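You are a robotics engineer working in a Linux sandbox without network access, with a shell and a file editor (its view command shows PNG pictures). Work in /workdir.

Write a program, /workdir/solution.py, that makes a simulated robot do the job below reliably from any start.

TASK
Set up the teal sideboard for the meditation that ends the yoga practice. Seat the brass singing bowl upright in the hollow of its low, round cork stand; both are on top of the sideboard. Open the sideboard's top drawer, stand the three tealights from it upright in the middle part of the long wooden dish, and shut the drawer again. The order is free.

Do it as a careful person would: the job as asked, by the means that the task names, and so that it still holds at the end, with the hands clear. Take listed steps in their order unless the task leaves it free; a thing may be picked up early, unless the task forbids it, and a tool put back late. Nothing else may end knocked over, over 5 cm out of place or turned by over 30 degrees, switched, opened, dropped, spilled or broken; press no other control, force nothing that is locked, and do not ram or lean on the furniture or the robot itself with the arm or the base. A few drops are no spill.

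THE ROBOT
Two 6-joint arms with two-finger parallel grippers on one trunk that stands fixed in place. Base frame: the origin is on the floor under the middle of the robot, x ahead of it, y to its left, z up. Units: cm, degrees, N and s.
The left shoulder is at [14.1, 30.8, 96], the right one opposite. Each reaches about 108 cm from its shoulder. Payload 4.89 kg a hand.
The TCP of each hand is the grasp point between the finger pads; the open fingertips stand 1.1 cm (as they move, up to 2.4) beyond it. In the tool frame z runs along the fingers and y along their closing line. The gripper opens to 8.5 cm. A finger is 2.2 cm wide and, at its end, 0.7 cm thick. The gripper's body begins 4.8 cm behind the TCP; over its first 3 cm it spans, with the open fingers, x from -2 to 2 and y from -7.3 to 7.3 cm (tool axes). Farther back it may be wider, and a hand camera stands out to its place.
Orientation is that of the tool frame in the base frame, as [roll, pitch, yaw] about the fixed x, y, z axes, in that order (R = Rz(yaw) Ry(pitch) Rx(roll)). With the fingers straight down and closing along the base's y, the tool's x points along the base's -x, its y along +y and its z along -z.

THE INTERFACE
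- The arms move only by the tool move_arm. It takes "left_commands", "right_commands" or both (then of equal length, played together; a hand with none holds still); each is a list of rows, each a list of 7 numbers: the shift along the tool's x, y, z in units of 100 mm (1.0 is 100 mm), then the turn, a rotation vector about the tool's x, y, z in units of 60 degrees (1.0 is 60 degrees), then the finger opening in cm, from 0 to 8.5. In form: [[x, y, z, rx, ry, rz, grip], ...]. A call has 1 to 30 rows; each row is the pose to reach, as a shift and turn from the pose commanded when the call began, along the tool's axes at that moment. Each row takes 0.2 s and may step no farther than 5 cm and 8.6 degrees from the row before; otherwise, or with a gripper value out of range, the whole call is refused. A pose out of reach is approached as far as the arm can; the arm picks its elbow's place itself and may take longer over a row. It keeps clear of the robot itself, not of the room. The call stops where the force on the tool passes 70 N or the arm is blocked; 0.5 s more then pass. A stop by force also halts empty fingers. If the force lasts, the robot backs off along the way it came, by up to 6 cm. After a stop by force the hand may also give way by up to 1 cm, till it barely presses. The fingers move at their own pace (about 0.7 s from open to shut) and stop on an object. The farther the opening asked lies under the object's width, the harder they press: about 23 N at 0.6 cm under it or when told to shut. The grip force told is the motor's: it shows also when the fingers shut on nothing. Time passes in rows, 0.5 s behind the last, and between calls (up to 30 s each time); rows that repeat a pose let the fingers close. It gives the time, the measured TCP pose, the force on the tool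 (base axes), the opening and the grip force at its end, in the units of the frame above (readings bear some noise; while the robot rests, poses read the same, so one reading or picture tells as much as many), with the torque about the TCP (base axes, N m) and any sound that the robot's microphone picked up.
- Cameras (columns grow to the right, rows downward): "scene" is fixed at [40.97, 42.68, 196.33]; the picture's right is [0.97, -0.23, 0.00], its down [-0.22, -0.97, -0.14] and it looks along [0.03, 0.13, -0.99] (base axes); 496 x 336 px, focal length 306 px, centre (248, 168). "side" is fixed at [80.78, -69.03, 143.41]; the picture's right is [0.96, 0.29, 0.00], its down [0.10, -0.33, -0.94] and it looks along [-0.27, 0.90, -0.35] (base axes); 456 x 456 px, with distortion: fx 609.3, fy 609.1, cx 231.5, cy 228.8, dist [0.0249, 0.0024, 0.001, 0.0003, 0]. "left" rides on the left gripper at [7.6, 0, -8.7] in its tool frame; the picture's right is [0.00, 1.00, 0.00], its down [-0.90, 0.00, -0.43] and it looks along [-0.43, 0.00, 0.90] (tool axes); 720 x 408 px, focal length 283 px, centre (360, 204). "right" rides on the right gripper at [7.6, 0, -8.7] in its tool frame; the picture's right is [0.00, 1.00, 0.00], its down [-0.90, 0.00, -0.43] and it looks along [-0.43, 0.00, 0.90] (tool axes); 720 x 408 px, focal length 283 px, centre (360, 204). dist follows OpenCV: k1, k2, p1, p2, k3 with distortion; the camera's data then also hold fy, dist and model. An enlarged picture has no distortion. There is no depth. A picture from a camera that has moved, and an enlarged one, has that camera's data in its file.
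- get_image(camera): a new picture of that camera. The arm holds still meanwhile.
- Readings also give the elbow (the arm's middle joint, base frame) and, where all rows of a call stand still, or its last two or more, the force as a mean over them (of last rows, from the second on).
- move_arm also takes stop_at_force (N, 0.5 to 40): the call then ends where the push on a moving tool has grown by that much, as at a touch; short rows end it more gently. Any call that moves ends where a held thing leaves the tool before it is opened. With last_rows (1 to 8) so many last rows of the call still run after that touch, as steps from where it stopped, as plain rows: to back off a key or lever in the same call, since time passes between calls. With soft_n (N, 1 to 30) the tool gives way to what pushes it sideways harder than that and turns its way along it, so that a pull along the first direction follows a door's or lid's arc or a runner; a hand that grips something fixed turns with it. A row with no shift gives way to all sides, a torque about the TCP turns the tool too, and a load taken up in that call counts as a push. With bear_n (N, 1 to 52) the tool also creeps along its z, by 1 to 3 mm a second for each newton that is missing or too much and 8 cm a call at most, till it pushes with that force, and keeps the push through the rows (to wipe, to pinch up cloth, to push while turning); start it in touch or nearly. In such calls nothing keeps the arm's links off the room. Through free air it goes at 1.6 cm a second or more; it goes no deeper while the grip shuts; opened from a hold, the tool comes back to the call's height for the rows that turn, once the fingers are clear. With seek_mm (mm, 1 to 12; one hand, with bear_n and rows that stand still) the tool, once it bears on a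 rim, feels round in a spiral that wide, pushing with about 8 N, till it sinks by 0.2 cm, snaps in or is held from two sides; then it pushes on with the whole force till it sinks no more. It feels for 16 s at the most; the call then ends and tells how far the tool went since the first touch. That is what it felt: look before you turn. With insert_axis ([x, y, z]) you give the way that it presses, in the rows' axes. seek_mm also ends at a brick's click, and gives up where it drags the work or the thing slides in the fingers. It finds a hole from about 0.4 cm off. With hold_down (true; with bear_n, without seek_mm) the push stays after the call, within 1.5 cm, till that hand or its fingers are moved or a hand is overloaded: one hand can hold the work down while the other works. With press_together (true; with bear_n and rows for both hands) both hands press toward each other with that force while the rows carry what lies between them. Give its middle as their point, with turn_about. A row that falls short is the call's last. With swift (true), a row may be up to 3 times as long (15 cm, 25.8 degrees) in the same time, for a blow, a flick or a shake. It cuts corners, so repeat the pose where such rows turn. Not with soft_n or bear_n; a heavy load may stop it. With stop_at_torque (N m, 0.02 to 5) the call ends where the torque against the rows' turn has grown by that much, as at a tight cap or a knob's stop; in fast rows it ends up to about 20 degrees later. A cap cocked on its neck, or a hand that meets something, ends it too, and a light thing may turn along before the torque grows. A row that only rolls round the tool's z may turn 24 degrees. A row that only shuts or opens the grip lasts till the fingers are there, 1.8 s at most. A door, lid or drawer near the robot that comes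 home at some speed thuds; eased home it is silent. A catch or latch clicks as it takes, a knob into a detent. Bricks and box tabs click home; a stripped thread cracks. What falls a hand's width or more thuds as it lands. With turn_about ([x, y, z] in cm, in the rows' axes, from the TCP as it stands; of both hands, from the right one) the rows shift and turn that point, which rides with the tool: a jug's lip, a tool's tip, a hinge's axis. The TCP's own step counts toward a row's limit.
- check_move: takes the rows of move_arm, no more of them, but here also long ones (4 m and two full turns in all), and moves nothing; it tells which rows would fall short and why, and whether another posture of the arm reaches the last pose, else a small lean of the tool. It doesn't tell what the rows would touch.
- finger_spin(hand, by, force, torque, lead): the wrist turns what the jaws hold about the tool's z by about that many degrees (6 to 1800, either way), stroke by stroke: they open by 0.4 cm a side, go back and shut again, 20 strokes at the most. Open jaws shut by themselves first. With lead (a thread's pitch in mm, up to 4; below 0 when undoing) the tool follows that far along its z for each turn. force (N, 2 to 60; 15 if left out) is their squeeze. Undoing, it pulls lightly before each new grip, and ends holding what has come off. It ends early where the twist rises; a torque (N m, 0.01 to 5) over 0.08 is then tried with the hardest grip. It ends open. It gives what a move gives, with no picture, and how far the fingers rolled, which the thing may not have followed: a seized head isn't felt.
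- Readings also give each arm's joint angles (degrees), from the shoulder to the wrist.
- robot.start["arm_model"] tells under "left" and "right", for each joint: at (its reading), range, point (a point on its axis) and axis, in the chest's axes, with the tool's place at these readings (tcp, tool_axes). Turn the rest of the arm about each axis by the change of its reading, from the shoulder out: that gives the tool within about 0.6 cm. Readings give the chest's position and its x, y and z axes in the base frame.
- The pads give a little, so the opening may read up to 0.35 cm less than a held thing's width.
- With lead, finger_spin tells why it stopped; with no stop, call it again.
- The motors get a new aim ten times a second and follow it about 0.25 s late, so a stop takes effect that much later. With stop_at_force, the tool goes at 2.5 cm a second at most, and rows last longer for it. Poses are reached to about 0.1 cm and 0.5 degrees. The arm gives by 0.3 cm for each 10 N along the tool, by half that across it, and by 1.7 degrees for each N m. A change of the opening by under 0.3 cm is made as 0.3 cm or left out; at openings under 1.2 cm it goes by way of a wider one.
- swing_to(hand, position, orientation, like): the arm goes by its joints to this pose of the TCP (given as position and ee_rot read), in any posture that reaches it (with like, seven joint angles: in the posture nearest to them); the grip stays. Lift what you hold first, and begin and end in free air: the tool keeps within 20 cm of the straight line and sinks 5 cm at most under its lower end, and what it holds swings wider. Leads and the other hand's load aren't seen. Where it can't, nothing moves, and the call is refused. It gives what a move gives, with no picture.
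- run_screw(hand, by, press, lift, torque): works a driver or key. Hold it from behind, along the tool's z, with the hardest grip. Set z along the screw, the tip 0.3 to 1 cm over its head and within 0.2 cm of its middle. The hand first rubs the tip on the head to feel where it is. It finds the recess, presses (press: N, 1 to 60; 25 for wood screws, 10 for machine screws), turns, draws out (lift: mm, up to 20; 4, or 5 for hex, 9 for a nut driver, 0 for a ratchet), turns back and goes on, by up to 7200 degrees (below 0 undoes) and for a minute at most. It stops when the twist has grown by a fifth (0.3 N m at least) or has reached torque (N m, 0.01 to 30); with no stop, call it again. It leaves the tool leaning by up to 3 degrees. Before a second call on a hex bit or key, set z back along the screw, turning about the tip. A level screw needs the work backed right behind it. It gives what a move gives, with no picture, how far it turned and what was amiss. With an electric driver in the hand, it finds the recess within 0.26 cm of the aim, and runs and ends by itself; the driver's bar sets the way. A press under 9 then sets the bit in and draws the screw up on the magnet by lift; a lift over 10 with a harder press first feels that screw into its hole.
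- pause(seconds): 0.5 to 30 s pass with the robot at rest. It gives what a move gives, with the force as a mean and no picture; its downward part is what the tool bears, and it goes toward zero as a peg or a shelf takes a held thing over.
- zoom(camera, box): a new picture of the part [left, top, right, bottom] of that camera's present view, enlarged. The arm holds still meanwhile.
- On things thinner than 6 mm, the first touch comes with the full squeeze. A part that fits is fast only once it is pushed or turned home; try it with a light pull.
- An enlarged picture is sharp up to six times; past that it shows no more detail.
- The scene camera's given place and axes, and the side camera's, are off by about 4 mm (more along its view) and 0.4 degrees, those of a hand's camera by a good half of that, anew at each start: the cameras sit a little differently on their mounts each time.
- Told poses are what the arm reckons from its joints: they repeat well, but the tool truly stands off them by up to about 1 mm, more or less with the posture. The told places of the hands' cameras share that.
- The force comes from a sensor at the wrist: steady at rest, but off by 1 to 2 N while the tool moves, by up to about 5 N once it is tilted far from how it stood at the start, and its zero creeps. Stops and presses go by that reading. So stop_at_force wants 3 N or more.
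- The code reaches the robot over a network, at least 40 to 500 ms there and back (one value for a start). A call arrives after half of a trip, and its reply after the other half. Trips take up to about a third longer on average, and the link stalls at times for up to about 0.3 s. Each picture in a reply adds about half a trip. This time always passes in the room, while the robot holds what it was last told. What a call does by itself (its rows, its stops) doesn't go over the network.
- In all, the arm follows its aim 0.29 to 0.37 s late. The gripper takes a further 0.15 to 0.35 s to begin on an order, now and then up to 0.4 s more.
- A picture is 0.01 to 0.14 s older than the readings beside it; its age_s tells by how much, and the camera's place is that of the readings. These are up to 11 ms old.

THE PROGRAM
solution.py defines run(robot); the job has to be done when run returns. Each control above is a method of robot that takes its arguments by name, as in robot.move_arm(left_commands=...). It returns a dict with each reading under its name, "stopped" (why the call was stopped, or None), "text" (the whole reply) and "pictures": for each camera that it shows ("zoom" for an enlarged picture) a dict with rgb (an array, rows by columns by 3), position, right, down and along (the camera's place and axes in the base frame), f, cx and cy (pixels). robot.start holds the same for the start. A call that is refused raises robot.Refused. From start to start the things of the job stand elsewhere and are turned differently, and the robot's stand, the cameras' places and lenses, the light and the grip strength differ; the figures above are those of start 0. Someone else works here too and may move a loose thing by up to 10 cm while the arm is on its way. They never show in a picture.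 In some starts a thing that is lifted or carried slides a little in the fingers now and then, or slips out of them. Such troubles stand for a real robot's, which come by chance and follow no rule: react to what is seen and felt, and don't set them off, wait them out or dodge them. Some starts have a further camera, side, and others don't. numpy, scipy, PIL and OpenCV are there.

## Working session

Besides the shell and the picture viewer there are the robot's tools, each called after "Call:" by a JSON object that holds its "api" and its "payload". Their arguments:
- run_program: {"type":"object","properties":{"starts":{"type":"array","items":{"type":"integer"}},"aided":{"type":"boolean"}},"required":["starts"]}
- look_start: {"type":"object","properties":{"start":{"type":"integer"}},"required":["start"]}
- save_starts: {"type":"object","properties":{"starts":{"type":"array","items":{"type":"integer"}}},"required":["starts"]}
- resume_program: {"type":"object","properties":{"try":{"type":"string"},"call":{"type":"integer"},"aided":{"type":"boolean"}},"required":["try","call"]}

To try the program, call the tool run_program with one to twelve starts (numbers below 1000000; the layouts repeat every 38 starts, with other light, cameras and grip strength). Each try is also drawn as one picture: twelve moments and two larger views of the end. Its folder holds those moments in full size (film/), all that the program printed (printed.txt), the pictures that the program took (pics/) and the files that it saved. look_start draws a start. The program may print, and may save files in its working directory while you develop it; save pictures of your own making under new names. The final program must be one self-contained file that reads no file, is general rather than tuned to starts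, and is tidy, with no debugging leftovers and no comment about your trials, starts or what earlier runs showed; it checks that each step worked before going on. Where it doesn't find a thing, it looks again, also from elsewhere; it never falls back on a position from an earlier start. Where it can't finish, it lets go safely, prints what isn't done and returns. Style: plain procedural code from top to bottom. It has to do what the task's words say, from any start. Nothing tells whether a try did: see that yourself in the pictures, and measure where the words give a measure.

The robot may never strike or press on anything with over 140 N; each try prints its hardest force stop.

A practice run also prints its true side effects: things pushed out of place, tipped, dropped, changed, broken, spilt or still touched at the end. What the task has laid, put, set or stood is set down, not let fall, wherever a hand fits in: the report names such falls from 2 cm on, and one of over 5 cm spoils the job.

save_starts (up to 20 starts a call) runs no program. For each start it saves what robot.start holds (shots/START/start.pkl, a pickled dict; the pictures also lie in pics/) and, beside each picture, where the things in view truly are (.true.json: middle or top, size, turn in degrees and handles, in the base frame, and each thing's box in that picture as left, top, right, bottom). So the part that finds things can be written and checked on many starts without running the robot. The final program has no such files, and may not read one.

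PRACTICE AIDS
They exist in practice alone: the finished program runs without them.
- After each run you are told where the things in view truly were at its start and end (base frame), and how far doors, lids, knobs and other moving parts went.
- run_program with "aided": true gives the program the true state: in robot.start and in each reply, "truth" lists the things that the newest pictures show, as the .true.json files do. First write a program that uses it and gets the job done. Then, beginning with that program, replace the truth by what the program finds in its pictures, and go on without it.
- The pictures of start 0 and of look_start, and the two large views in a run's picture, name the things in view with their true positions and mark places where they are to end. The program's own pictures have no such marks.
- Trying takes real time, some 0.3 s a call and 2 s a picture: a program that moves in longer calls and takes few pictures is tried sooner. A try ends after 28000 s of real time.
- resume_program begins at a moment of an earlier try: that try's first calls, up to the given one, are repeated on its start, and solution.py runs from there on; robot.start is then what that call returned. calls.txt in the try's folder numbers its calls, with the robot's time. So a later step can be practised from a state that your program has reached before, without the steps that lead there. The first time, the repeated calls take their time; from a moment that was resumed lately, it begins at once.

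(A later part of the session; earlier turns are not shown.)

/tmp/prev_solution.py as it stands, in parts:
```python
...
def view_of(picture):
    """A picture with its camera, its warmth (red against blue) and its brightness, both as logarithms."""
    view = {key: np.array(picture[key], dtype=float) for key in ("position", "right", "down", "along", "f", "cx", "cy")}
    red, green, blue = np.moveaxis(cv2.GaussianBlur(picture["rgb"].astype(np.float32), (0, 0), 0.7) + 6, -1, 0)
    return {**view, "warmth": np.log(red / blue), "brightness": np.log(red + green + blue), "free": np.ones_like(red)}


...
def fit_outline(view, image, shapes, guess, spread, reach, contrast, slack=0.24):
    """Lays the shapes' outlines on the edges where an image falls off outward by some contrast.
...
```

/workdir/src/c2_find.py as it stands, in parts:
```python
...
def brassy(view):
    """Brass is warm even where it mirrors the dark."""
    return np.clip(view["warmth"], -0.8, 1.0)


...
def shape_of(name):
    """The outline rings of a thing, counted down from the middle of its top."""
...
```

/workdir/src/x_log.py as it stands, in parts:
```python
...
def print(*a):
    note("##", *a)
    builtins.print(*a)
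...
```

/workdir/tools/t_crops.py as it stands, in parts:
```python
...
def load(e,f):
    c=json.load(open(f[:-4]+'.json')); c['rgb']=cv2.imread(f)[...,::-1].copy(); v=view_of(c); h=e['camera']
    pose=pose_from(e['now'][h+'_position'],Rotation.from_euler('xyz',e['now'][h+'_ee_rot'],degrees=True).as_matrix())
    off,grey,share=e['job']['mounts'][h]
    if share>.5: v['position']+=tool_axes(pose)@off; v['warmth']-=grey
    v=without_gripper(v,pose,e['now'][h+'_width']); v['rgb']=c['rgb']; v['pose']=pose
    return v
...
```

View /workdir/runs/040_start41008/film.png

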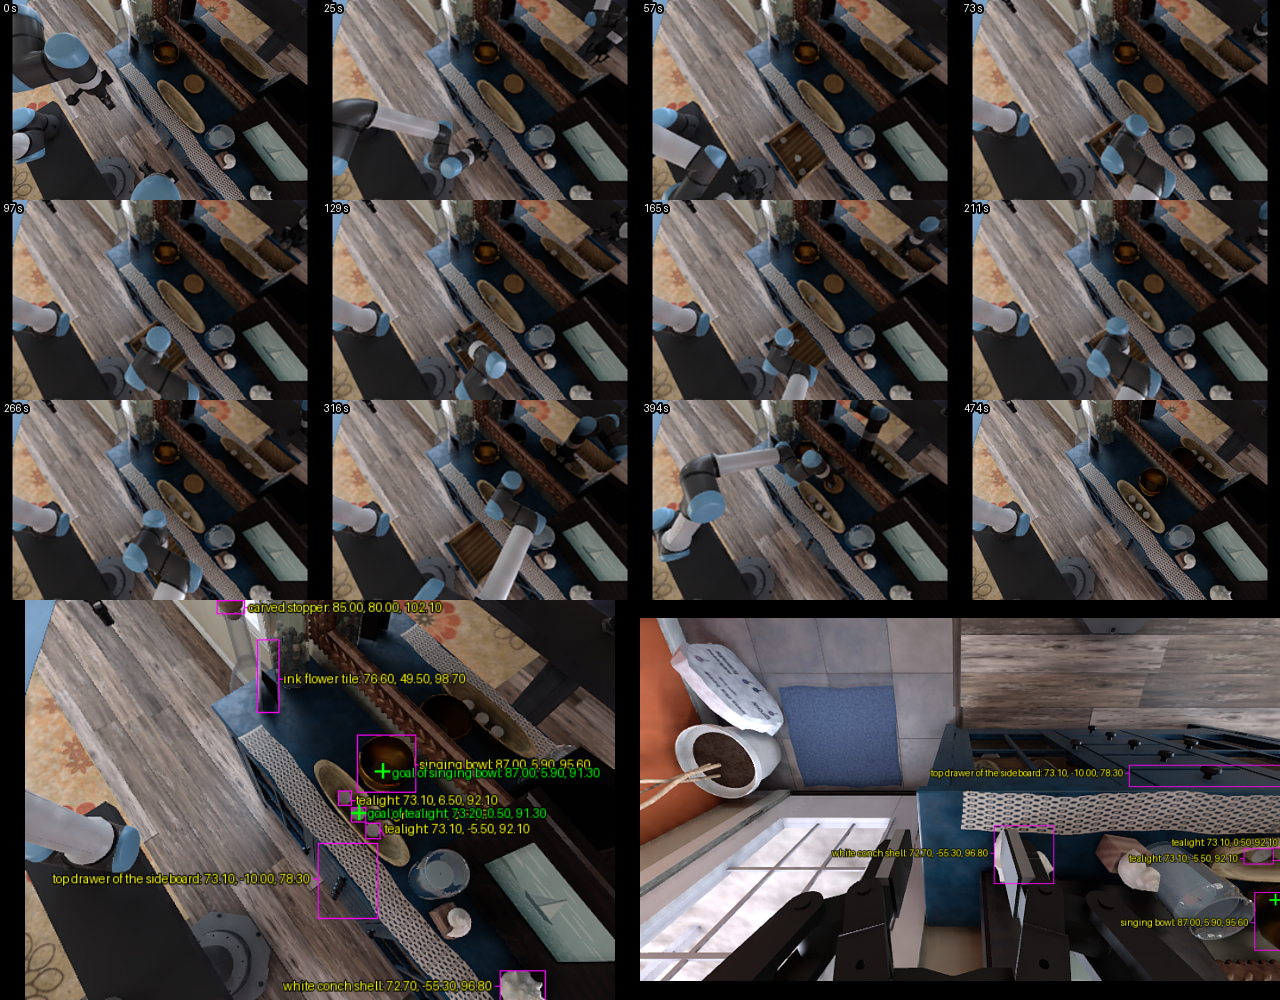

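```bash
cd /workdir; python3 - <<'EOF'
import json,glob
d=json.load(open('shots/0/pics/000_scene.true.json'))
print(d.keys() if isinstance(d,dict) else '')
for k,v in d.items():
    if isinstance(v,list):
        for t in v:
            if isinstance(t,dict) and any(w in t.get('name','') for w in ('dish','ring','bowl')): print(t)
    else: print(k,v)
EOF
ls runs/040_start41008/pics | grep png | tr '\n' ' '
```

```text
dict_keys(['time_s', 'things'])
time_s 0.0
{'name': 'singing bowl', 'centre': [44.5, 81.3, 94.7], 'size': [15.6, 15.2, 8.4], 'yaw': -45.0, 'tilt': 0, 'foot_top_z': [90.5, 98.9], 'box': [210, 73, 255, 120]}
{'name': 'bowl ring', 'top': [67.7, 75.8, 91.3], 'size': [5.9, 5.9], 'yaw': 18.0}
{'name': 'long dish', 'top': [62.0, 55.7, 91.3], 'size': [17.4, 4.4], 'yaw': -45.0}
{'name': 'long wooden dish', 'centre': [62.0, 55.7, 93.0], 'size': [36.3, 9.1, 5.1], 'yaw': -45.0, 'tilt': 0, 'foot_top_z': [90.5, 95.6], 'box': [253, 126, 348, 190]}
000_left.png 000_right.png 000_scene.png 000_side.png 001_scene.png 005_left.png 008_left.png 012_left.png 024_left.png 030_right.png 035_right.png 041_right.png 044_right.png 045_zoom.png 052_right.png 057_right.png 063_right.png 066_right.png 081_right.png 086_right.png 089_right.png 090_zoom.png 096_right.png 101_right.png 107_right.png 109_right.png 123_right.png 136_right.png 139_right.png 144_right.png 147_right.png 148_zoom.png 154_right.png 158_right.png 164_right.png 170_left.png 180_left.png 183_left.png 189_left.png 199_left.png 201_left.png 204_left.png 208_left.png 214_left.png 216_left.png 226_left.png 232_left.png 
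```

```bash
cd /workdir; python3 -c "
from PIL import Image
ims=[Image.open(f'runs/040_start41008/pics/{n}_right.png') for n in ('066','109','123','136')]
W,H=ims[0].size
o=Image.new('RGB',(2*W,2*H))
for i,m in enumerate(ims): o.paste(m,((i%2)*W,(i//2)*H))
o.save('view/t41008.png')"; sed -n 50,116p runs/040_start41008/calls.txt | tr '\n' ';'; ls runs/040_start41008
```

```text
50 128.6 s move_arm;51 130.9 s move_arm;52 132.5 s move_arm;53 137.6 s move_arm;54 140.2 s move_arm;55 141.7 s move_arm;56 145.3 s move_arm;57 147.3 s move_arm;58 150.2 s move_arm;59 154.2 s move_arm;60 154.4 s get_image;61 159.1 s move_arm;62 161.6 s move_arm;63 165.0 s move_arm;64 165.2 s get_image;65 166.6 s move_arm;66 169.7 s move_arm;67 169.8 s get_image;68 170.2 s zoom;69 172.1 s move_arm;70 175.4 s move_arm;71 178.6 s move_arm;72 181.6 s move_arm;73 181.7 s get_image;74 183.6 s move_arm;75 185.2 s move_arm;76 187.9 s move_arm;77 188.1 s get_image;78 192.2 s move_arm;79 193.8 s move_arm;80 195.6 s move_arm;81 197.8 s move_arm;82 197.9 s get_image;83 201.0 s move_arm;84 201.3 s get_image;85 210.5 s move_arm;86 212.9 s move_arm;87 214.4 s move_arm;88 219.6 s move_arm;89 222.1 s move_arm;90 223.7 s move_arm;91 227.0 s move_arm;92 229.0 s move_arm;93 232.0 s move_arm;94 237.7 s move_arm;95 237.9 s get_image;96 247.4 s move_arm;97 249.8 s move_arm;98 251.4 s move_arm;99 256.3 s move_arm;100 259.5 s move_arm;101 261.2 s move_arm;102 263.0 s move_arm;103 266.3 s move_arm;104 271.5 s move_arm;105 273.1 s move_arm;106 273.3 s get_image;107 275.4 s move_arm;108 278.6 s move_arm;109 278.8 s get_image;110 282.7 s move_arm;111 285.2 s move_arm;112 288.6 s move_arm;113 288.8 s get_image;114 290.2 s move_arm;115 293.4 s move_arm;116 293.6 s get_image;calls.txt
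film
film.png
pics
printed.txt
solution.py
```

View /workdir/view/t41008.png

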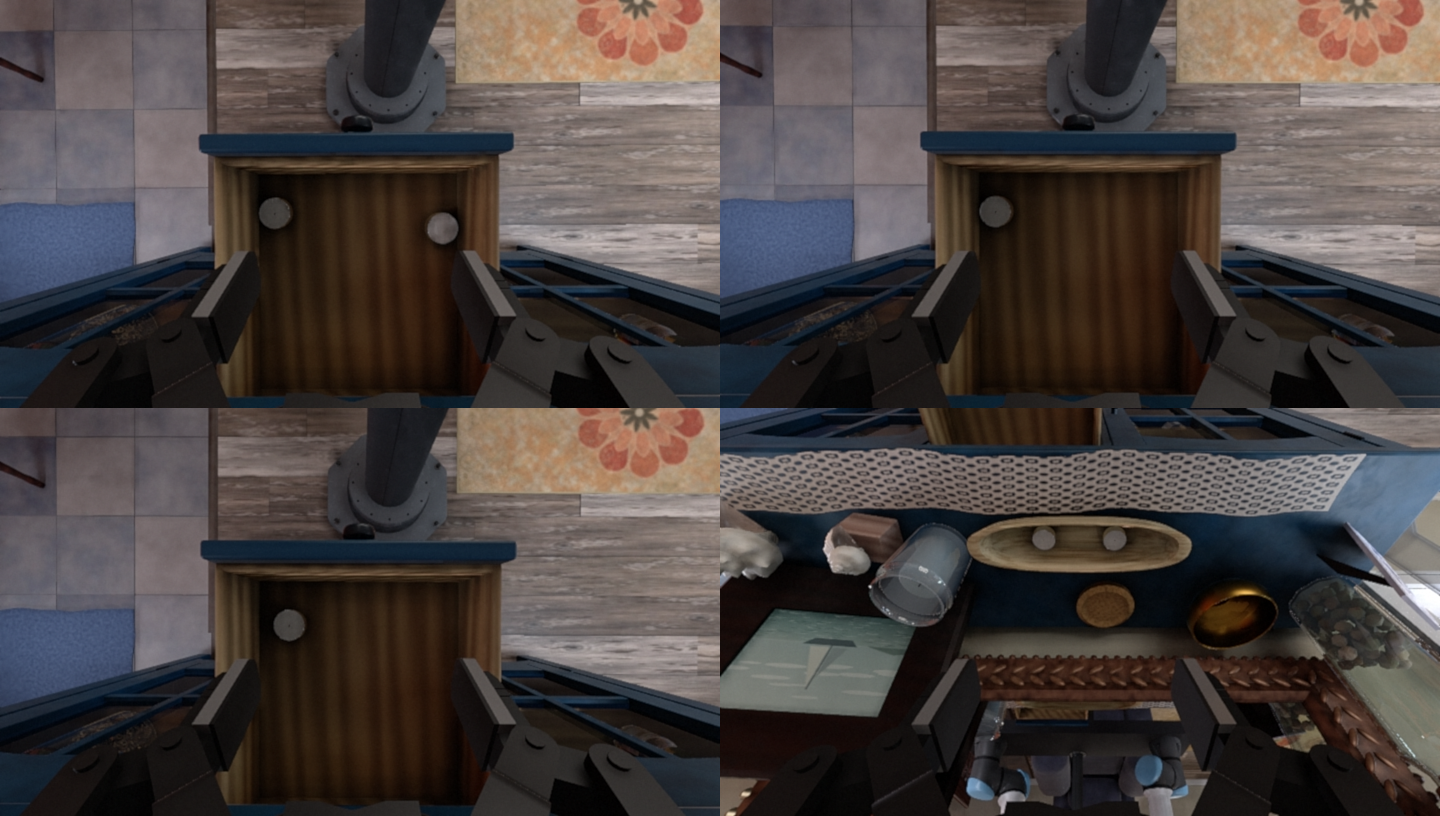

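Call:
{"api": "run_program", "payload": {"starts": [41012,41013,41014,41015,41016,41017,41018,41019,41020,41021,41022,41023]}}

```text
start 41012: the program ran to its end; ended at 426 s after 168 calls; force stops 0; side effects: none; picture: runs/041_start41012/film.png
truly, at the start (base frame, cm): singing bowl middle [98.6, 26.8, 94.7], turned -81.0 degrees; bowl ring top [98.1, 7.0, 91.3], turned 3.0 degrees; top drawer of the sideboard middle [83.1, -15.0, 78.3], slid to 0.0 (shut 0.0, open 24.0); long dish top [83.2, -4.5, 91.3], turned -90.0 degrees; lace runner middle [74.8, -17.3, 90.5], its own corners [[70.4, 37.0, 90.6], [69.9, -71.0, 90.6], [78.4, -71.5, 90.6], [78.8, 36.5, 90.6]], 100% lying open
truly, at the end (base frame, cm): singing bowl middle [96.8, 6.8, 95.7], turned -75.0 degrees; bowl ring top [96.8, 6.8, 91.3], turned 3.0 degrees; top drawer of the sideboard middle [83.1, -15.0, 78.3], slid to -0.0 (shut 0.0, open 24.0); tealight middle [83.1, -10.5, 92.1], turned 80.0 degrees; long dish top [83.2, -4.5, 91.3], turned -90.0 degrees; tealight middle [83.1, 1.6, 92.1], turned 152.0 degrees; tealight middle [83.3, -4.5, 92.1], turned -101.0 degrees
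truly, parts that move: top drawer of the sideboard slides from 0 (shut) to 240 (open) mm: 0 at the start, 0 to 240 on the way, -0 at the end; second drawer of the sideboard slides from 0 (shut) to 240 (open) mm: 0 at the start, 0 to 0 on the way, 0 at the end; middle drawer of the sideboard slides from 0 (shut) to 240 (open) mm: 0 at the start, 0 to 0 on the way, 0 at the end; left glass door of the sideboard turns from 0 (shut) to 105 (open) degrees: 0 at the start, 0 to 0 on the way, 0 at the end; right glass door of the sideboard turns from 0 (shut) to 105 (open) degrees: 0 at the start, 0 to 0 on the way, 0 at the end

start 41013: the program ran to its end; ended at 373 s after 156 calls; force stops 0; side effects: none; picture: runs/041_start41013/film.png
truly, at the start (base frame, cm): singing bowl middle [80.4, 25.9, 94.7], turned -76.0 degrees; bowl ring top [87.0, -2.4, 91.3], turned -115.0 degrees; top drawer of the sideboard middle [73.1, -15.0, 78.3], slid to 0.0 (shut 0.0, open 24.0); long dish top [73.2, -4.5, 91.3], turned -90.0 degrees; lace runner middle [64.8, -17.3, 90.5], its own corners [[60.4, 36.9, 90.6], [59.9, -71.0, 90.6], [68.4, -71.5, 90.6], [68.8, 36.5, 90.6]], 100% lying open; round white shell middle [72.0, -39.8, 99.9], turned -165.0 degrees; candle glass middle [76.2, -29.2, 98.0], turned -90.0 degrees; pale blue candle middle [76.2, -29.2, 96.6], turned -90.0 degrees; small wooden plinth middle [72.5, -39.2, 93.6], turned -100.0 degrees; long wooden dish middle [73.2, -4.5, 93.0], turned -90.0 degrees; sailboat picture in the dark frame middle [88.5, -47.0, 107.8], turned -97.0 degrees
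truly, at the end (base frame, cm): singing bowl middle [87.0, -2.6, 95.7], turned -72.0 degrees; bowl ring top [87.0, -2.5, 91.3], turned -115.0 degrees; top drawer of the sideboard middle [73.1, -15.0, 78.3], slid to 0.0 (shut 0.0, open 24.0); tealight middle [73.0, -10.4, 92.1], turned 128.0 degrees; long dish top [73.2, -4.5, 91.3], turned -90.0 degrees; tealight middle [73.2, 1.4, 92.1], turned -152.0 degrees; tealight middle [73.1, -4.5, 92.1], turned -46.0 degrees; white conch shell middle [72.7, -60.3, 96.8], turned -145.0 degrees; carved stopper middle [85.0, 75.0, 102.1], turned -90.0 degrees; ink flower tile middle [76.6, 44.5, 98.7], turned -122.0 degrees; blue speckled glass ball middle [87.5, 46.0, 133.9], turned -90.0 degrees; round white shell middle [72.0, -39.8, 99.9], turned -165.0 degrees
truly, parts that move: top drawer of the sideboard slides from 0 (shut) to 240 (open) mm: 0 at the start, 0 to 240 on the way, 0 at the end; second drawer of the sideboard slides from 0 (shut) to 240 (open) mm: 0 at the start, 0 to 0 on the way, 0 at the end; middle drawer of the sideboard slides from 0 (shut) to 240 (open) mm: 0 at the start, 0 to 0 on the way, 0 at the end; right glass door of the sideboard turns from 0 (shut) to 105 (open) degrees: 0 at the start, 0 to 0 on the way, 0 at the end; left glass door of the sideboard turns from 0 (shut) to 105 (open) degrees: 0 at the start, 0 to 0 on the way, 0 at the end

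start 41014: the program ran to its end; ended at 426 s after 148 calls; force stops 0; side effects: none; picture: runs/041_start41014/film.png
truly, at the start (base frame, cm): singing bowl middle [98.8, 22.5, 94.7], turned 17.0 degrees; bowl ring top [96.5, 3.0, 91.3], turned -90.0 degrees; top drawer of the sideboard middle [83.1, -15.0, 78.3], slid to 0.0 (shut 0.0, open 24.0); long dish top [83.2, -4.5, 91.3], turned -90.0 degrees; round white shell middle [82.0, -39.8, 99.9], turned -165.0 degrees; lace runner middle [74.8, -17.3, 90.5], its own corners [[70.4, 36.9, 90.6], [69.9, -71.0, 90.6], [78.4, -71.5, 90.6], [78.8, 36.5, 90.6]], 100% lying open; small wooden plinth middle [82.5, -39.2, 93.6], turned -100.0 degrees; candle glass middle [86.2, -29.2, 98.0], turned -90.0 degrees; pale blue candle middle [86.2, -29.2, 96.6], turned -90.0 degrees
truly, at the end (base frame, cm): singing bowl middle [96.5, 2.8, 95.6], turned 22.0 degrees; bowl ring top [96.5, 2.8, 91.3], turned -90.0 degrees; top drawer of the sideboard middle [83.1, -15.0, 78.3], slid to 0.0 (shut 0.0, open 24.0); tealight middle [83.0, -4.3, 92.1], turned 38.0 degrees; long dish top [83.2, -4.5, 91.3], turned -90.0 degrees; tealight middle [83.0, -10.3, 92.1], turned 135.0 degrees; tealight middle [83.3, 1.4, 92.1], turned 44.0 degrees
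truly, parts that move: top drawer of the sideboard slides from 0 (shut) to 240 (open) mm: 0 at the start, 0 to 240 on the way, 0 at the end; second drawer of the sideboard slides from 0 (shut) to 240 (open) mm: 0 at the start, 0 to 0 on the way, 0 at the end; middle drawer of the sideboard slides from 0 (shut) to 240 (open) mm: 0 at the start, 0 to 0 on the way, 0 at the end; right glass door of the sideboard turns from 0 (shut) to 105 (open) degrees: 0 at the start, 0 to 0 on the way, 0 at the end; left glass door of the sideboard turns from 0 (shut) to 105 (open) degrees: 0 at the start, 0 to 0 on the way, 0 at the end

start 41015: the program ran to its end; ended at 415 s after 166 calls; force stops 0; side effects: none; picture: runs/041_start41015/film.png
truly, at the start (base frame, cm): singing bowl middle [89.0, 20.7, 94.7], turned 165.0 degrees; bowl ring top [89.8, 1.1, 91.3], turned -10.0 degrees; top drawer of the sideboard middle [73.1, -20.0, 78.3], slid to 0.0 (shut 0.0, open 24.0); long dish top [69.7, -6.4, 91.4], turned -86.0 degrees; lace runner middle [64.8, -22.3, 90.5], its own corners [[60.4, 31.9, 90.6], [59.9, -76.0, 90.6], [68.4, -76.5, 90.6], [68.8, 31.5, 90.6]], 100% lying open; candle glass middle [76.2, -34.2, 98.0], turned -90.0 degrees; pale blue candle middle [76.2, -34.2, 96.6], turned -90.0 degrees; long wooden dish middle [69.7, -6.4, 93.1], turned -86.0 degrees; small wooden plinth middle [72.5, -44.2, 93.6], turned -100.0 degrees
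truly, at the end (base frame, cm): singing bowl middle [87.1, 0.9, 95.7], turned 171.0 degrees; bowl ring top [87.1, 0.9, 91.3], turned -11.0 degrees; top drawer of the sideboard middle [73.1, -20.0, 78.3], slid to 0.0 (shut 0.0, open 24.0); tealight middle [70.1, -12.4, 92.2], turned 24.0 degrees; long dish top [69.9, -6.4, 91.4], turned -87.0 degrees; tealight middle [69.6, -0.3, 92.2], turned 87.0 degrees; tealight middle [70.0, -6.4, 92.2], turned -59.0 degrees; white conch shell middle [72.7, -65.3, 96.8], turned -145.0 degrees; round white shell middle [72.0, -44.8, 99.9], turned -165.0 degrees; carved stopper middle [85.0, 70.0, 102.1], turned -90.0 degrees; sailboat picture in the dark frame middle [88.5, -52.0, 107.8], turned -97.0 degrees
truly, parts that move: top drawer of the sideboard slides from 0 (shut) to 240 (open) mm: 0 at the start, 0 to 240 on the way, 0 at the end; second drawer of the sideboard slides from 0 (shut) to 240 (open) mm: 0 at the start, 0 to 0 on the way, 0 at the end; middle drawer of the sideboard slides from 0 (shut) to 240 (open) mm: 0 at the start, 0 to 0 on the way, 0 at the end; left glass door of the sideboard turns from 0 (shut) to 105 (open) degrees: 0 at the start, 0 to 0 on the way, 0 at the end; right glass door of the sideboard turns from 0 (shut) to 105 (open) degrees: 0 at the start, 0 to 0 on the way, 0 at the end

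start 41016: the program ran to its end; ended at 433 s after 176 calls; force stops 0; side effects: none; picture: runs/041_start41016/film.png
truly, at the start (base frame, cm): singing bowl middle [84.7, 31.4, 94.7], turned -83.0 degrees; bowl ring top [90.5, 13.2, 91.3], turned -119.0 degrees; top drawer of the sideboard middle [73.1, -10.0, 78.3], slid to 0.0 (shut 0.0, open 24.0); long dish top [73.2, 0.5, 91.3], turned -90.0 degrees; lace runner middle [64.8, -12.3, 90.5], its own corners [[60.4, 41.9, 90.6], [59.9, -66.0, 90.6], [68.4, -66.5, 90.6], [68.8, 41.5, 90.6]], 100% lying open; round white shell middle [72.0, -34.8, 99.9], turned -165.0 degrees; candle glass middle [76.2, -24.2, 98.0], turned -90.0 degrees; pale blue candle middle [76.2, -24.2, 96.6], turned -90.0 degrees
truly, at the end (base frame, cm): singing bowl middle [87.2, 13.3, 95.7], turned -81.0 degrees; bowl ring top [87.2, 13.2, 91.3], turned -119.0 degrees; top drawer of the sideboard middle [73.1, -10.0, 78.3], slid to -0.0 (shut 0.0, open 24.0); tealight middle [72.9, -5.3, 92.1], turned 131.0 degrees; long dish top [73.2, 0.5, 91.3], turned -90.0 degrees; tealight middle [73.0, 6.7, 92.1], turned -10.0 degrees; tealight middle [73.2, 0.7, 92.1], turned -135.0 degrees; white conch shell middle [72.7, -55.3, 96.8], turned -145.0 degrees; ink flower tile middle [76.6, 49.5, 98.7], turned -122.0 degrees; cork lid middle [87.5, 51.0, 126.6], turned -90.0 degrees; carved stopper middle [85.0, 80.0, 102.1], turned -90.0 degrees
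truly, parts that move: top drawer of the sideboard slides from 0 (shut) to 240 (open) mm: 0 at the start, 0 to 240 on the way, -0 at the end; second drawer of the sideboard slides from 0 (shut) to 240 (open) mm: 0 at the start, 0 to 0 on the way, 0 at the end; middle drawer of the sideboard slides from 0 (shut) to 240 (open) mm: 0 at the start, 0 to 0 on the way, 0 at the end; left glass door of the sideboard turns from 0 (shut) to 105 (open) degrees: 0 at the start, 0 to 0 on the way, 0 at the end; right glass door of the sideboard turns from 0 (shut) to 105 (open) degrees: 0 at the start, 0 to 0 on the way, 0 at the end

start 41017: the program ran to its end; ended at 394 s after 163 calls; force stops 0; side effects: none; picture: runs/041_start41017/film.png
truly, at the start (base frame, cm): singing bowl middle [84.0, 21.0, 94.7], turned -90.0 degrees; bowl ring top [93.1, 2.5, 91.3], turned -27.0 degrees; top drawer of the sideboard middle [78.1, -20.0, 78.3], slid to 0.0 (shut 0.0, open 24.0); long dish top [78.2, -9.5, 91.3], turned -90.0 degrees
truly, at the end (base frame, cm): singing bowl middle [91.8, 2.3, 95.7], turned -85.0 degrees; bowl ring top [91.8, 2.4, 91.3], turned -27.0 degrees; top drawer of the sideboard middle [78.1, -20.0, 78.3], slid to -0.0 (shut 0.0, open 24.0); tealight middle [78.1, -15.7, 92.1], turned 155.0 degrees; long dish top [78.2, -9.5, 91.3], turned -90.0 degrees; tealight middle [78.0, -9.7, 92.1], turned 170.0 degrees; tealight middle [78.1, -3.6, 92.1], turned 65.0 degrees; white conch shell middle [77.7, -65.3, 96.8], turned -145.0 degrees; round white shell middle [77.0, -44.8, 99.9], turned -165.0 degrees
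truly, parts that move: top drawer of the sideboard slides from 0 (shut) to 240 (open) mm: 0 at the start, 0 to 240 on the way, -0 at the end; second drawer of the sideboard slides from 0 (shut) to 240 (open) mm: 0 at the start, 0 to 0 on the way, 0 at the end; middle drawer of the sideboard slides from 0 (shut) to 240 (open) mm: 0 at the start, 0 to 0 on the way, 0 at the end; right glass door of the sideboard turns from 0 (shut) to 105 (open) degrees: 0 at the start, 0 to 0 on the way, 0 at the end; left glass door of the sideboard turns from 0 (shut) to 105 (open) degrees: 0 at the start, 0 to 0 on the way, 0 at the end

start 41018: the program ran to its end; ended at 396 s after 167 calls; force stops 0; side effects: none; picture: runs/041_start41018/film.png
truly, at the start (base frame, cm): singing bowl middle [86.6, 31.4, 94.7], turned 82.0 degrees; bowl ring top [90.8, 14.2, 91.3], turned -10.0 degrees; top drawer of the sideboard middle [73.1, -10.0, 78.3], slid to 0.0 (shut 0.0, open 24.0); long dish top [73.2, 0.5, 91.3], turned -90.0 degrees; ink flower tile middle [76.6, 49.5, 98.7], turned -122.0 degrees
truly, at the end (base frame, cm): singing bowl middle [86.5, 13.6, 95.9], turned 90.0 degrees; bowl ring top [86.6, 13.7, 91.3], turned -12.0 degrees; top drawer of the sideboard middle [73.1, -10.0, 78.3], slid to 0.0 (shut 0.0, open 24.0); tealight middle [73.1, 0.1, 92.1], turned -137.0 degrees; long dish top [73.2, 0.5, 91.3], turned -90.0 degrees; tealight middle [73.0, -5.6, 92.1], turned -84.0 degrees; tealight middle [73.1, 6.4, 92.1], turned 136.0 degrees; white conch shell middle [72.7, -55.3, 96.8], turned -145.0 degrees; ink flower tile middle [76.6, 49.5, 98.7], turned -122.0 degrees; cork lid middle [87.5, 51.0, 126.6], turned -90.0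 degrees; blue speckled glass ball middle [87.5, 51.0, 133.9], turned -90.0 degrees; carved stopper middle [85.0, 80.0, 102.1], turned -90.0 degrees
truly, parts that move: top drawer of the sideboard slides from 0 (shut) to 240 (open) mm: 0 at the start, 0 to 240 on the way, 0 at the end; second drawer of the sideboard slides from 0 (shut) to 240 (open) mm: 0 at the start, 0 to 0 on the way, 0 at the end; middle drawer of the sideboard slides from 0 (shut) to 240 (open) mm: 0 at the start, 0 to 0 on the way, 0 at the end; left glass door of the sideboard turns from 0 (shut) to 105 (open) degrees: 0 at the start, 0 to 0 on the way, 0 at the end

start 41019: the program ran to its end; ended at 425 s after 170 calls; force stops 0; side effects: none; picture: runs/041_start41019/film.png
truly, at the start (base frame, cm): singing bowl middle [87.7, 30.8, 94.7], turned -90.0 degrees; bowl ring top [99.4, 15.4, 91.3], turned -88.0 degrees; top drawer of the sideboard middle [83.1, -10.0, 78.3], slid to 0.0 (shut 0.0, open 24.0); long dish top [83.2, 0.5, 91.3], turned -90.0 degrees
truly, at the end (base frame, cm): singing bowl middle [97.1, 15.3, 95.7], turned -87.0 degrees; bowl ring top [97.1, 15.4, 91.3], turned -88.0 degrees; top drawer of the sideboard middle [83.1, -10.0, 78.3], slid to -0.0 (shut 0.0, open 24.0); tealight middle [83.3, -5.5, 92.1], turned 151.0 degrees; long dish top [83.2, 0.5, 91.3], turned -90.0 degrees; tealight middle [83.4, 6.4, 92.1], turned 27.0 degrees; tealight middle [83.3, 0.5, 92.1], turned 179.0 degrees
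truly, parts that move: top drawer of the sideboard slides from 0 (shut) to 240 (open) mm: 0 at the start, 0 to 240 on the way, -0 at the end; second drawer of the sideboard slides from 0 (shut) to 240 (open) mm: 0 at the start, 0 to 0 on the way, 0 at the end; middle drawer of the sideboard slides from 0 (shut) to 240 (open) mm: 0 at the start, 0 to 0 on the way, 0 at the end; left glass door of the sideboard turns from 0 (shut) to 105 (open) degrees: 0 at the start, 0 to 0 on the way, 0 at the end; right glass door of the sideboard turns from 0 (shut) to 105 (open) degrees: 0 at the start, 0 to 0 on the way, 0 at the end

start 41020: the program ran to its end; ended at 390 s after 166 calls; force stops 0; side effects: none; picture: runs/041_start41020/film.png
truly, at the start (base frame, cm): singing bowl middle [92.4, 24.9, 94.7], turned -174.0 degrees; bowl ring top [98.3, 7.4, 91.3], turned -176.0 degrees; top drawer of the sideboard middle [83.1, -15.0, 78.3], slid to 0.0 (shut 0.0, open 24.0); long dish top [85.0, -7.6, 91.4], turned -1.0 degrees; round white shell middle [82.0, -39.8, 99.9], turned -165.0 degrees; lace runner middle [74.8, -17.3, 90.5], its own corners [[70.4, 36.9, 90.6], [69.9, -71.0, 90.6], [78.4, -71.5, 90.6], [78.8, 36.5, 90.6]], 100% lying open; candle glass middle [86.2, -29.2, 98.0], turned -90.0 degrees; pale blue candle middle [86.2, -29.2, 96.6], turned -90.0 degrees; small wooden plinth middle [82.5, -39.2, 93.6], turned -100.0 degrees; long wooden dish middle [85.0, -7.6, 93.1], turned -1.0 degrees; sailboat picture in the dark frame middle [98.5, -47.0, 107.8], turned -97.0 degrees
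truly, at the end (base frame, cm): singing bowl middle [96.9, 7.3, 95.6], turned -171.0 degrees; bowl ring top [96.9, 7.3, 91.3], turned -176.0 degrees; top drawer of the sideboard middle [83.1, -15.0, 78.3], slid to -0.0 (shut 0.0, open 24.0); tealight middle [79.0, -7.7, 92.2], turned 22.0 degrees; long dish top [85.0, -7.6, 91.4], turned -1.0 degrees; tealight middle [91.0, -8.0, 92.2], turned -65.0 degrees; tealight middle [85.1, -7.6, 92.2], turned -96.0 degrees
truly, parts that move: top drawer of the sideboard slides from 0 (shut) to 240 (open) mm: 0 at the start, 0 to 240 on the way, -0 at the end; second drawer of the sideboard slides from 0 (shut) to 240 (open) mm: 0 at the start, 0 to 0 on the way, 0 at the end; middle drawer of the sideboard slides from 0 (shut) to 240 (open) mm: 0 at the start, 0 to 0 on the way, 0 at the end; left glass door of the sideboard turns from 0 (shut) to 105 (open) degrees: 0 at the start, 0 to 0 on the way, 0 at the end; right glass door of the sideboard turns from 0 (shut) to 105 (open) degrees: 0 at the start, 0 to 0 on the way, 0 at the end

start 41021: the program ran to its end; ended at 421 s after 169 calls; force stops 0; side effects: none; picture: runs/041_start41021/film.png
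truly, at the start (base frame, cm): singing bowl middle [92.0, 29.3, 94.7], turned -6.0 degrees; bowl ring top [96.4, 5.8, 91.3], turned -137.0 degrees; top drawer of the sideboard middle [78.1, -10.0, 78.3], slid to 0.0 (shut 0.0, open 24.0); long dish top [78.2, 0.5, 91.3], turned -90.0 degrees; lace runner middle [69.8, -12.3, 90.5], its own corners [[65.4, 42.0, 90.6], [64.9, -66.0, 90.6], [73.4, -66.5, 90.6], [73.8, 41.5, 90.6]], 100% lying open; round white shell middle [77.0, -34.8, 99.9], turned -165.0 degrees; candle glass middle [81.2, -24.2, 98.0], turned -90.0 degrees; pale blue candle middle [81.2, -24.2, 96.6], turned -90.0 degrees
truly, at the end (base frame, cm): singing bowl middle [92.2, 5.8, 95.6], turned 1.0 degrees; bowl ring top [92.2, 5.8, 91.3], turned -137.0 degrees; top drawer of the sideboard middle [78.1, -10.0, 78.3], slid to -0.0 (shut 0.0, open 24.0); tealight middle [78.2, 6.5, 92.1], turned 45.0 degrees; long dish top [78.2, 0.5, 91.3], turned -90.0 degrees; tealight middle [78.0, 0.7, 92.1], turned 63.0 degrees; tealight middle [78.1, -5.3, 92.1], turned 60.0 degrees; white conch shell middle [77.7, -55.3, 96.8], turned -145.0 degrees; ink flower tile middle [81.6, 49.5, 98.7], turned -122.0 degrees
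truly, parts that move: top drawer of the sideboard slides from 0 (shut) to 240 (open) mm: 0 at the start, 0 to 240 on the way, -0 at the end; second drawer of the sideboard slides from 0 (shut) to 240 (open) mm: 0 at the start, 0 to 0 on the way, 0 at the end; middle drawer of the sideboard slides from 0 (shut) to 240 (open) mm: 0 at the start, 0 to 0 on the way, 0 at the end; left glass door of the sideboard turns from 0 (shut) to 105 (open) degrees: 0 at the start, 0 to 0 on the way, 0 at the end; right glass door of the sideboard turns from 0 (shut) to 105 (open) degrees: 0 at the start, 0 to 0 on the way, 0 at the end
Setback: the bowl is not where it was.

start 41022: the program ran to its end; ended at 501 s after 192 calls; force stops 0; side effects: none; picture: runs/041_start41022/film.png
truly, at the start (base frame, cm): singing bowl middle [92.3, 27.7, 94.7], turned 0.0 degrees; bowl ring top [93.6, -1.1, 91.3], turned -37.0 degrees; top drawer of the sideboard middle [78.1, -15.0, 78.3], slid to 0.0 (shut 0.0, open 24.0); long dish top [78.2, -4.5, 91.3], turned -90.0 degrees; lace runner middle [69.8, -17.3, 90.5], its own corners [[65.4, 37.0, 90.6], [64.9, -71.0, 90.6], [73.4, -71.5, 90.6], [73.8, 36.5, 90.6]], 100% lying open
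truly, at the end (base frame, cm): singing bowl middle [92.1, -1.2, 95.7], turned 5.0 degrees; bowl ring top [92.1, -1.2, 91.3], turned -37.0 degrees; top drawer of the sideboard middle [78.1, -15.0, 78.3], slid to -0.0 (shut 0.0, open 24.0); tealight middle [78.0, 1.4, 92.1], turned 58.0 degrees; long dish top [78.2, -4.5, 91.3], turned -90.0 degrees; tealight middle [78.2, -10.6, 92.1], turned 9.0 degrees; tealight middle [78.2, -4.5, 92.1], turned 135.0 degrees; white conch shell middle [77.7, -60.3, 96.8], turned -145.0 degrees
truly, parts that move: top drawer of the sideboard slides from 0 (shut) to 240 (open) mm: 0 at the start, 0 to 240 on the way, -0 at the end; second drawer of the sideboard slides from 0 (shut) to 240 (open) mm: 0 at the start, 0 to 0 on the way, 0 at the end; middle drawer of the sideboard slides from 0 (shut) to 240 (open) mm: 0 at the start, 0 to 0 on the way, 0 at the end; left glass door of the sideboard turns from 0 (shut) to 105 (open) degrees: 0 at the start, 0 to 0 on the way, 0 at the end; right glass door of the sideboard turns from 0 (shut) to 105 (open) degrees: 0 at the start, 0 to 0 on the way, 0 at the end
Setback: the tealight is not where it was.

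start 41023: the program ran to its end; ended at 462 s after 186 calls; force stops 0; side effects: none; picture: runs/041_start41023/film.png
truly, at the start (base frame, cm): singing bowl middle [89.8, 27.8, 94.7], turned -175.0 degrees; bowl ring top [95.3, 4.0, 91.3], turned -34.0 degrees; top drawer of the sideboard middle [78.1, -15.0, 78.3], slid to 0.0 (shut 0.0, open 24.0); long dish top [76.6, -0.5, 91.3], turned 90.0 degrees; long wooden dish middle [76.6, -0.5, 93.0], turned 90.0 degrees; ink flower tile middle [81.6, 44.5, 98.7], turned -122.0 degrees
truly, at the end (base frame, cm): singing bowl middle [91.9, 3.9, 95.6], turned -172.0 degrees; bowl ring top [91.9, 3.9, 91.3], turned -34.0 degrees; top drawer of the sideboard middle [78.1, -15.0, 78.3], slid to 0.0 (shut 0.0, open 24.0); tealight middle [76.7, -0.4, 92.1], turned -31.0 degrees; long dish top [76.6, -0.5, 91.3], turned 90.0 degrees; tealight middle [76.7, 5.6, 92.1], turned 62.0 degrees; tealight middle [76.6, -6.5, 92.1], turned 9.0 degrees; white conch shell middle [77.7, -60.3, 96.8], turned -145.0 degrees
truly, parts that move: top drawer of the sideboard slides from 0 (shut) to 240 (open) mm: 0 at the start, 0 to 240 on the way, 0 at the end; second drawer of the sideboard slides from 0 (shut) to 240 (open) mm: 0 at the start, 0 to 0 on the way, 0 at the end; middle drawer of the sideboard slides from 0 (shut) to 240 (open) mm: 0 at the start, 0 to 0 on the way, 0 at the end; right glass door of the sideboard turns from 0 (shut) to 105 (open) degrees: 0 at the start, 0 to 0 on the way, 0 at the end; left glass door of the sideboard turns from 0 (shut) to 105 (open) degrees: 0 at the start, 0 to 0 on the way, 0 at the end
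Setback: the tealight is not where it was.
```

```bash
cd /workdir; for s in 41018 41021 41022 41023; do echo $s; ls runs/041_start$s/pics | grep png | sed 's/.png//' | tr '\n' ' '; echo; ls runs/041_start$s/film | tr '\n' ' '; echo; done; ls runs/041_start41018/pics | grep -c true
```

```text
41018
000_left 000_right 000_scene 000_side 001_scene 005_left 008_left 012_left 024_left 030_right 033_right 040_right 044_right 045_zoom 052_right 057_right 063_right 066_right 072_right 076_right 077_zoom 085_right 088_right 094_right 096_right 110_right 114_right 118_right 119_zoom 125_right 128_right 134_right 140_left 150_left 154_left 158_left 168_left 170_left 174_left 177_left 183_left 186_left 195_left 201_left 
00_0s.png 01_20s.png 02_49s.png 03_67s.png 04_90s.png 05_115s.png 06_142s.png 07_186s.png 08_222s.png 09_264s.png 10_338s.png 11_396s.png 
41021
000_left 000_right 000_scene 000_side 001_scene 005_left 008_left 012_left 024_left 031_right 035_right 041_right 045_right 046_zoom 053_right 058_right 064_right 066_right 072_right 076_right 077_zoom 083_right 088_right 094_right 096_right 102_right 106_right 107_zoom 113_right 117_right 123_right 129_left 140_left 143_left 149_left 160_left 162_left 168_left 170_left 174_left 176_left 180_left 183_left 187_left 190_left 200_left 204_left 
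00_0s.png 01_26s.png 02_50s.png 03_75s.png 04_92s.png 05_119s.png 06_143s.png 07_187s.png 08_225s.png 09_284s.png 10_336s.png 11_421s.png 
41022
000_left 000_right 000_scene 000_side 001_scene 005_left 009_left 013_left 025_left 031_right 034_right 040_right 043_right 045_zoom 052_right 057_right 063_right 066_right 080_right 087_right 093_right 095_right 100_right 104_right 105_zoom 111_right 114_right 120_right 122_right 138_right 143_right 146_right 147_zoom 153_right 157_right 162_right 168_left 179_left 182_left 187_left 197_left 199_left 202_left 205_left 212_left 214_left 227_left 232_right 
00_0s.png 01_20s.png 02_52s.png 03_81s.png 04_106s.png 05_136s.png 06_164s.png 07_208s.png 08_262s.png 09_331s.png 10_415s.png 11_501s.png 
41023
000_left 000_right 000_scene 000_side 001_scene 005_left 008_left 012_left 024_left 030_right 033_right 040_right 044_right 045_zoom 053_right 057_right 063_right 066_right 081_right 086_right 090_right 094_right 099_right 102_right 103_zoom 109_right 113_right 119_right 122_right 135_right 139_right 143_right 144_zoom 150_right 154_right 160_right 166_left 176_left 179_left 183_left 193_left 195_left 198_left 201_left 206_left 208_left 218_left 222_left 
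00_0s.png 01_24s.png 02_48s.png 03_75s.png 04_105s.png 05_136s.png 06_163s.png 07_208s.png 08_265s.png 09_330s.png 10_391s.png 11_462s.png 
0
```

View /workdir/runs/041_start41018/film.png

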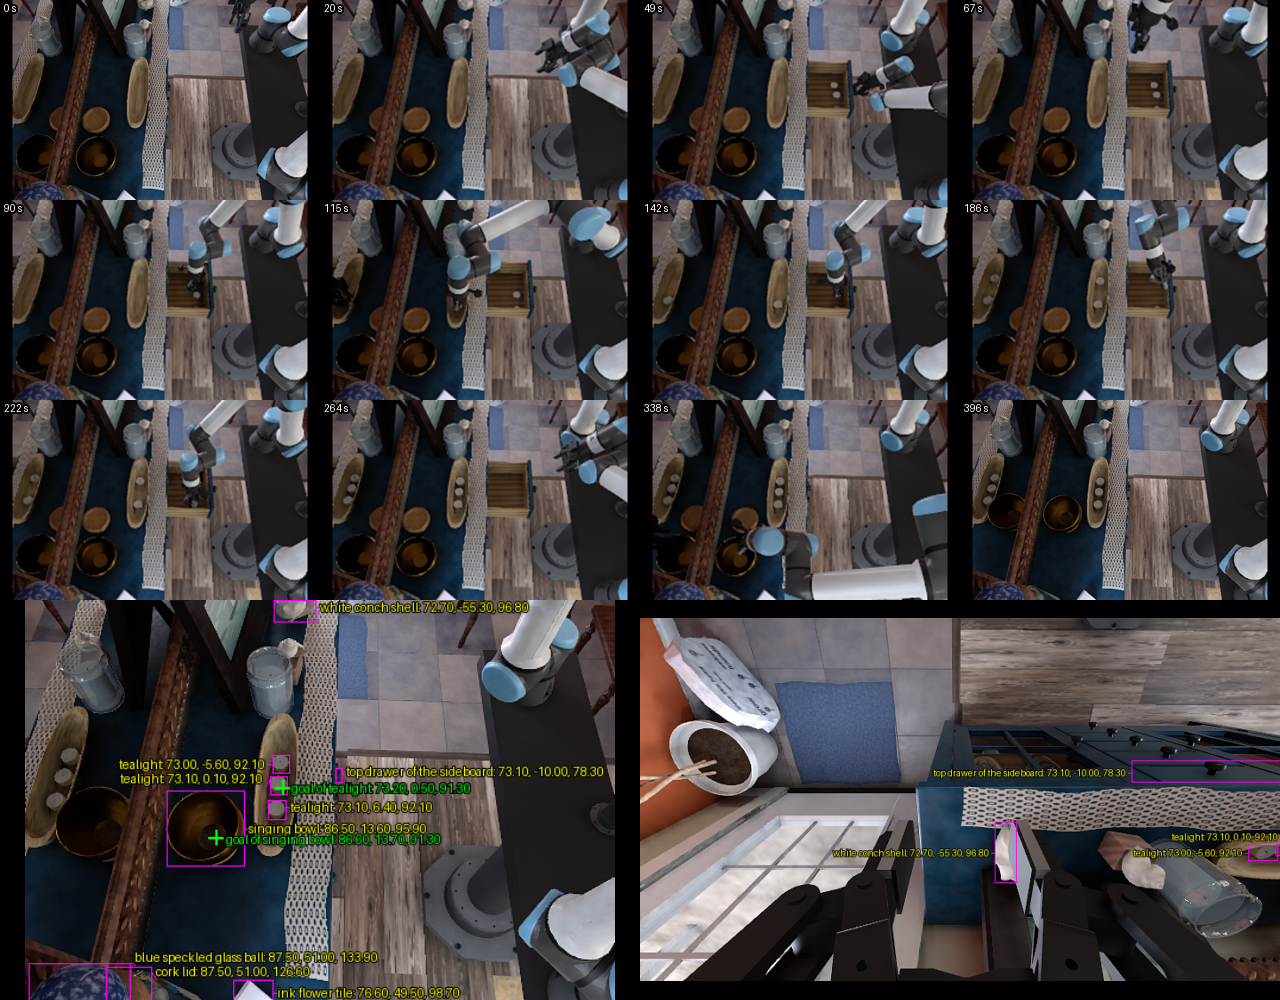

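```bash
cd /workdir; python3 - <<'EOF'
import glob,pickle,numpy as np,collections
D=collections.defaultdict(list)
for run in sorted(glob.glob('runs/02[4-9]*')+glob.glob('runs/033*')+glob.glob('runs/030*')):
    try: L=pickle.load(open(run+'/log.pkl','rb'))
    except Exception: continue
    for e in L[::-1]:
        if e['tag'].startswith('overview/inspect'):
            b=[t for t in e['truth'] if t['name']=='singing bowl']
            if b and b[0]['centre'][2]>95.2: D[b[0]['centre'][2]].append((b[0]['tilt'],b[0].get('foot_top_z')))
            break
for z in sorted(D): print(z,len(D[z]),sorted(t for t,_ in D[z]),D[z][0][1])
EOF
python3 - <<'EOF'
import sys; sys.path.insert(0,'/workdir/tools')
from t_crops import *
for run,n,c in (('041_start41018','195',[86.5,13.6]),('041_start41018','201',[86.5,13.6])):
    f=f'/workdir/runs/{run}/pics/{n}_left.png'; cam=json.load(open(f[:-4]+'.json')); cam['rgb']=cv2.imread(f)[...,::-1].copy(); v=view_of(cam)
    print(n,[np.round(x,2) for x in fit_outline(v,brassy(v),[shape_of('bowl')],[*c,99.7,0,0,0],[1,1,.5,0,3,3],10,.12)])
from PIL import Image
S=[('41018','195_left'),('41021','168_left'),('41021','170_left'),('41022','080_right'),('41022','087_right'),('41022','095_right'),('41023','081_right'),('41023','086_right'),('41023','090_right')]
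o=Image.new('RGB',(3*540,3*306))
for i,(s,n) in enumerate(S): o.paste(Image.open(f'/workdir/runs/041_start{s}/pics/{n}.png').resize((540,306)),((i%3)*540,(i//3)*306))
o.save('/workdir/view/t041.png')
EOF
```

```text
95.6 22 [0, 0, 0, 0, 0, 1, 1, 1, 1, 1, 1, 1, 1, 1, 1, 1, 1, 1, 1, 1, 2, 2] [91.2, 100.1]
95.7 31 [1, 1, 2, 2, 2, 2, 2, 2, 2, 2, 2, 2, 2, 2, 2, 2, 2, 2, 2, 2, 2, 2, 2, 2, 2, 2, 3, 3, 3, 4, 4] [90.8, 100.6]
95.9 1 [7] [90.6, 101.1]
195 [array([86.78, 14.14, 99.73,  0.  , -2.87,  3.1 ]), np.float64(1.0), np.float64(0.78)]
201 [array([87.21, 14.02, 99.55,  0.  , -6.67,  4.21]), np.float64(1.0), np.float64(1.0)]
```

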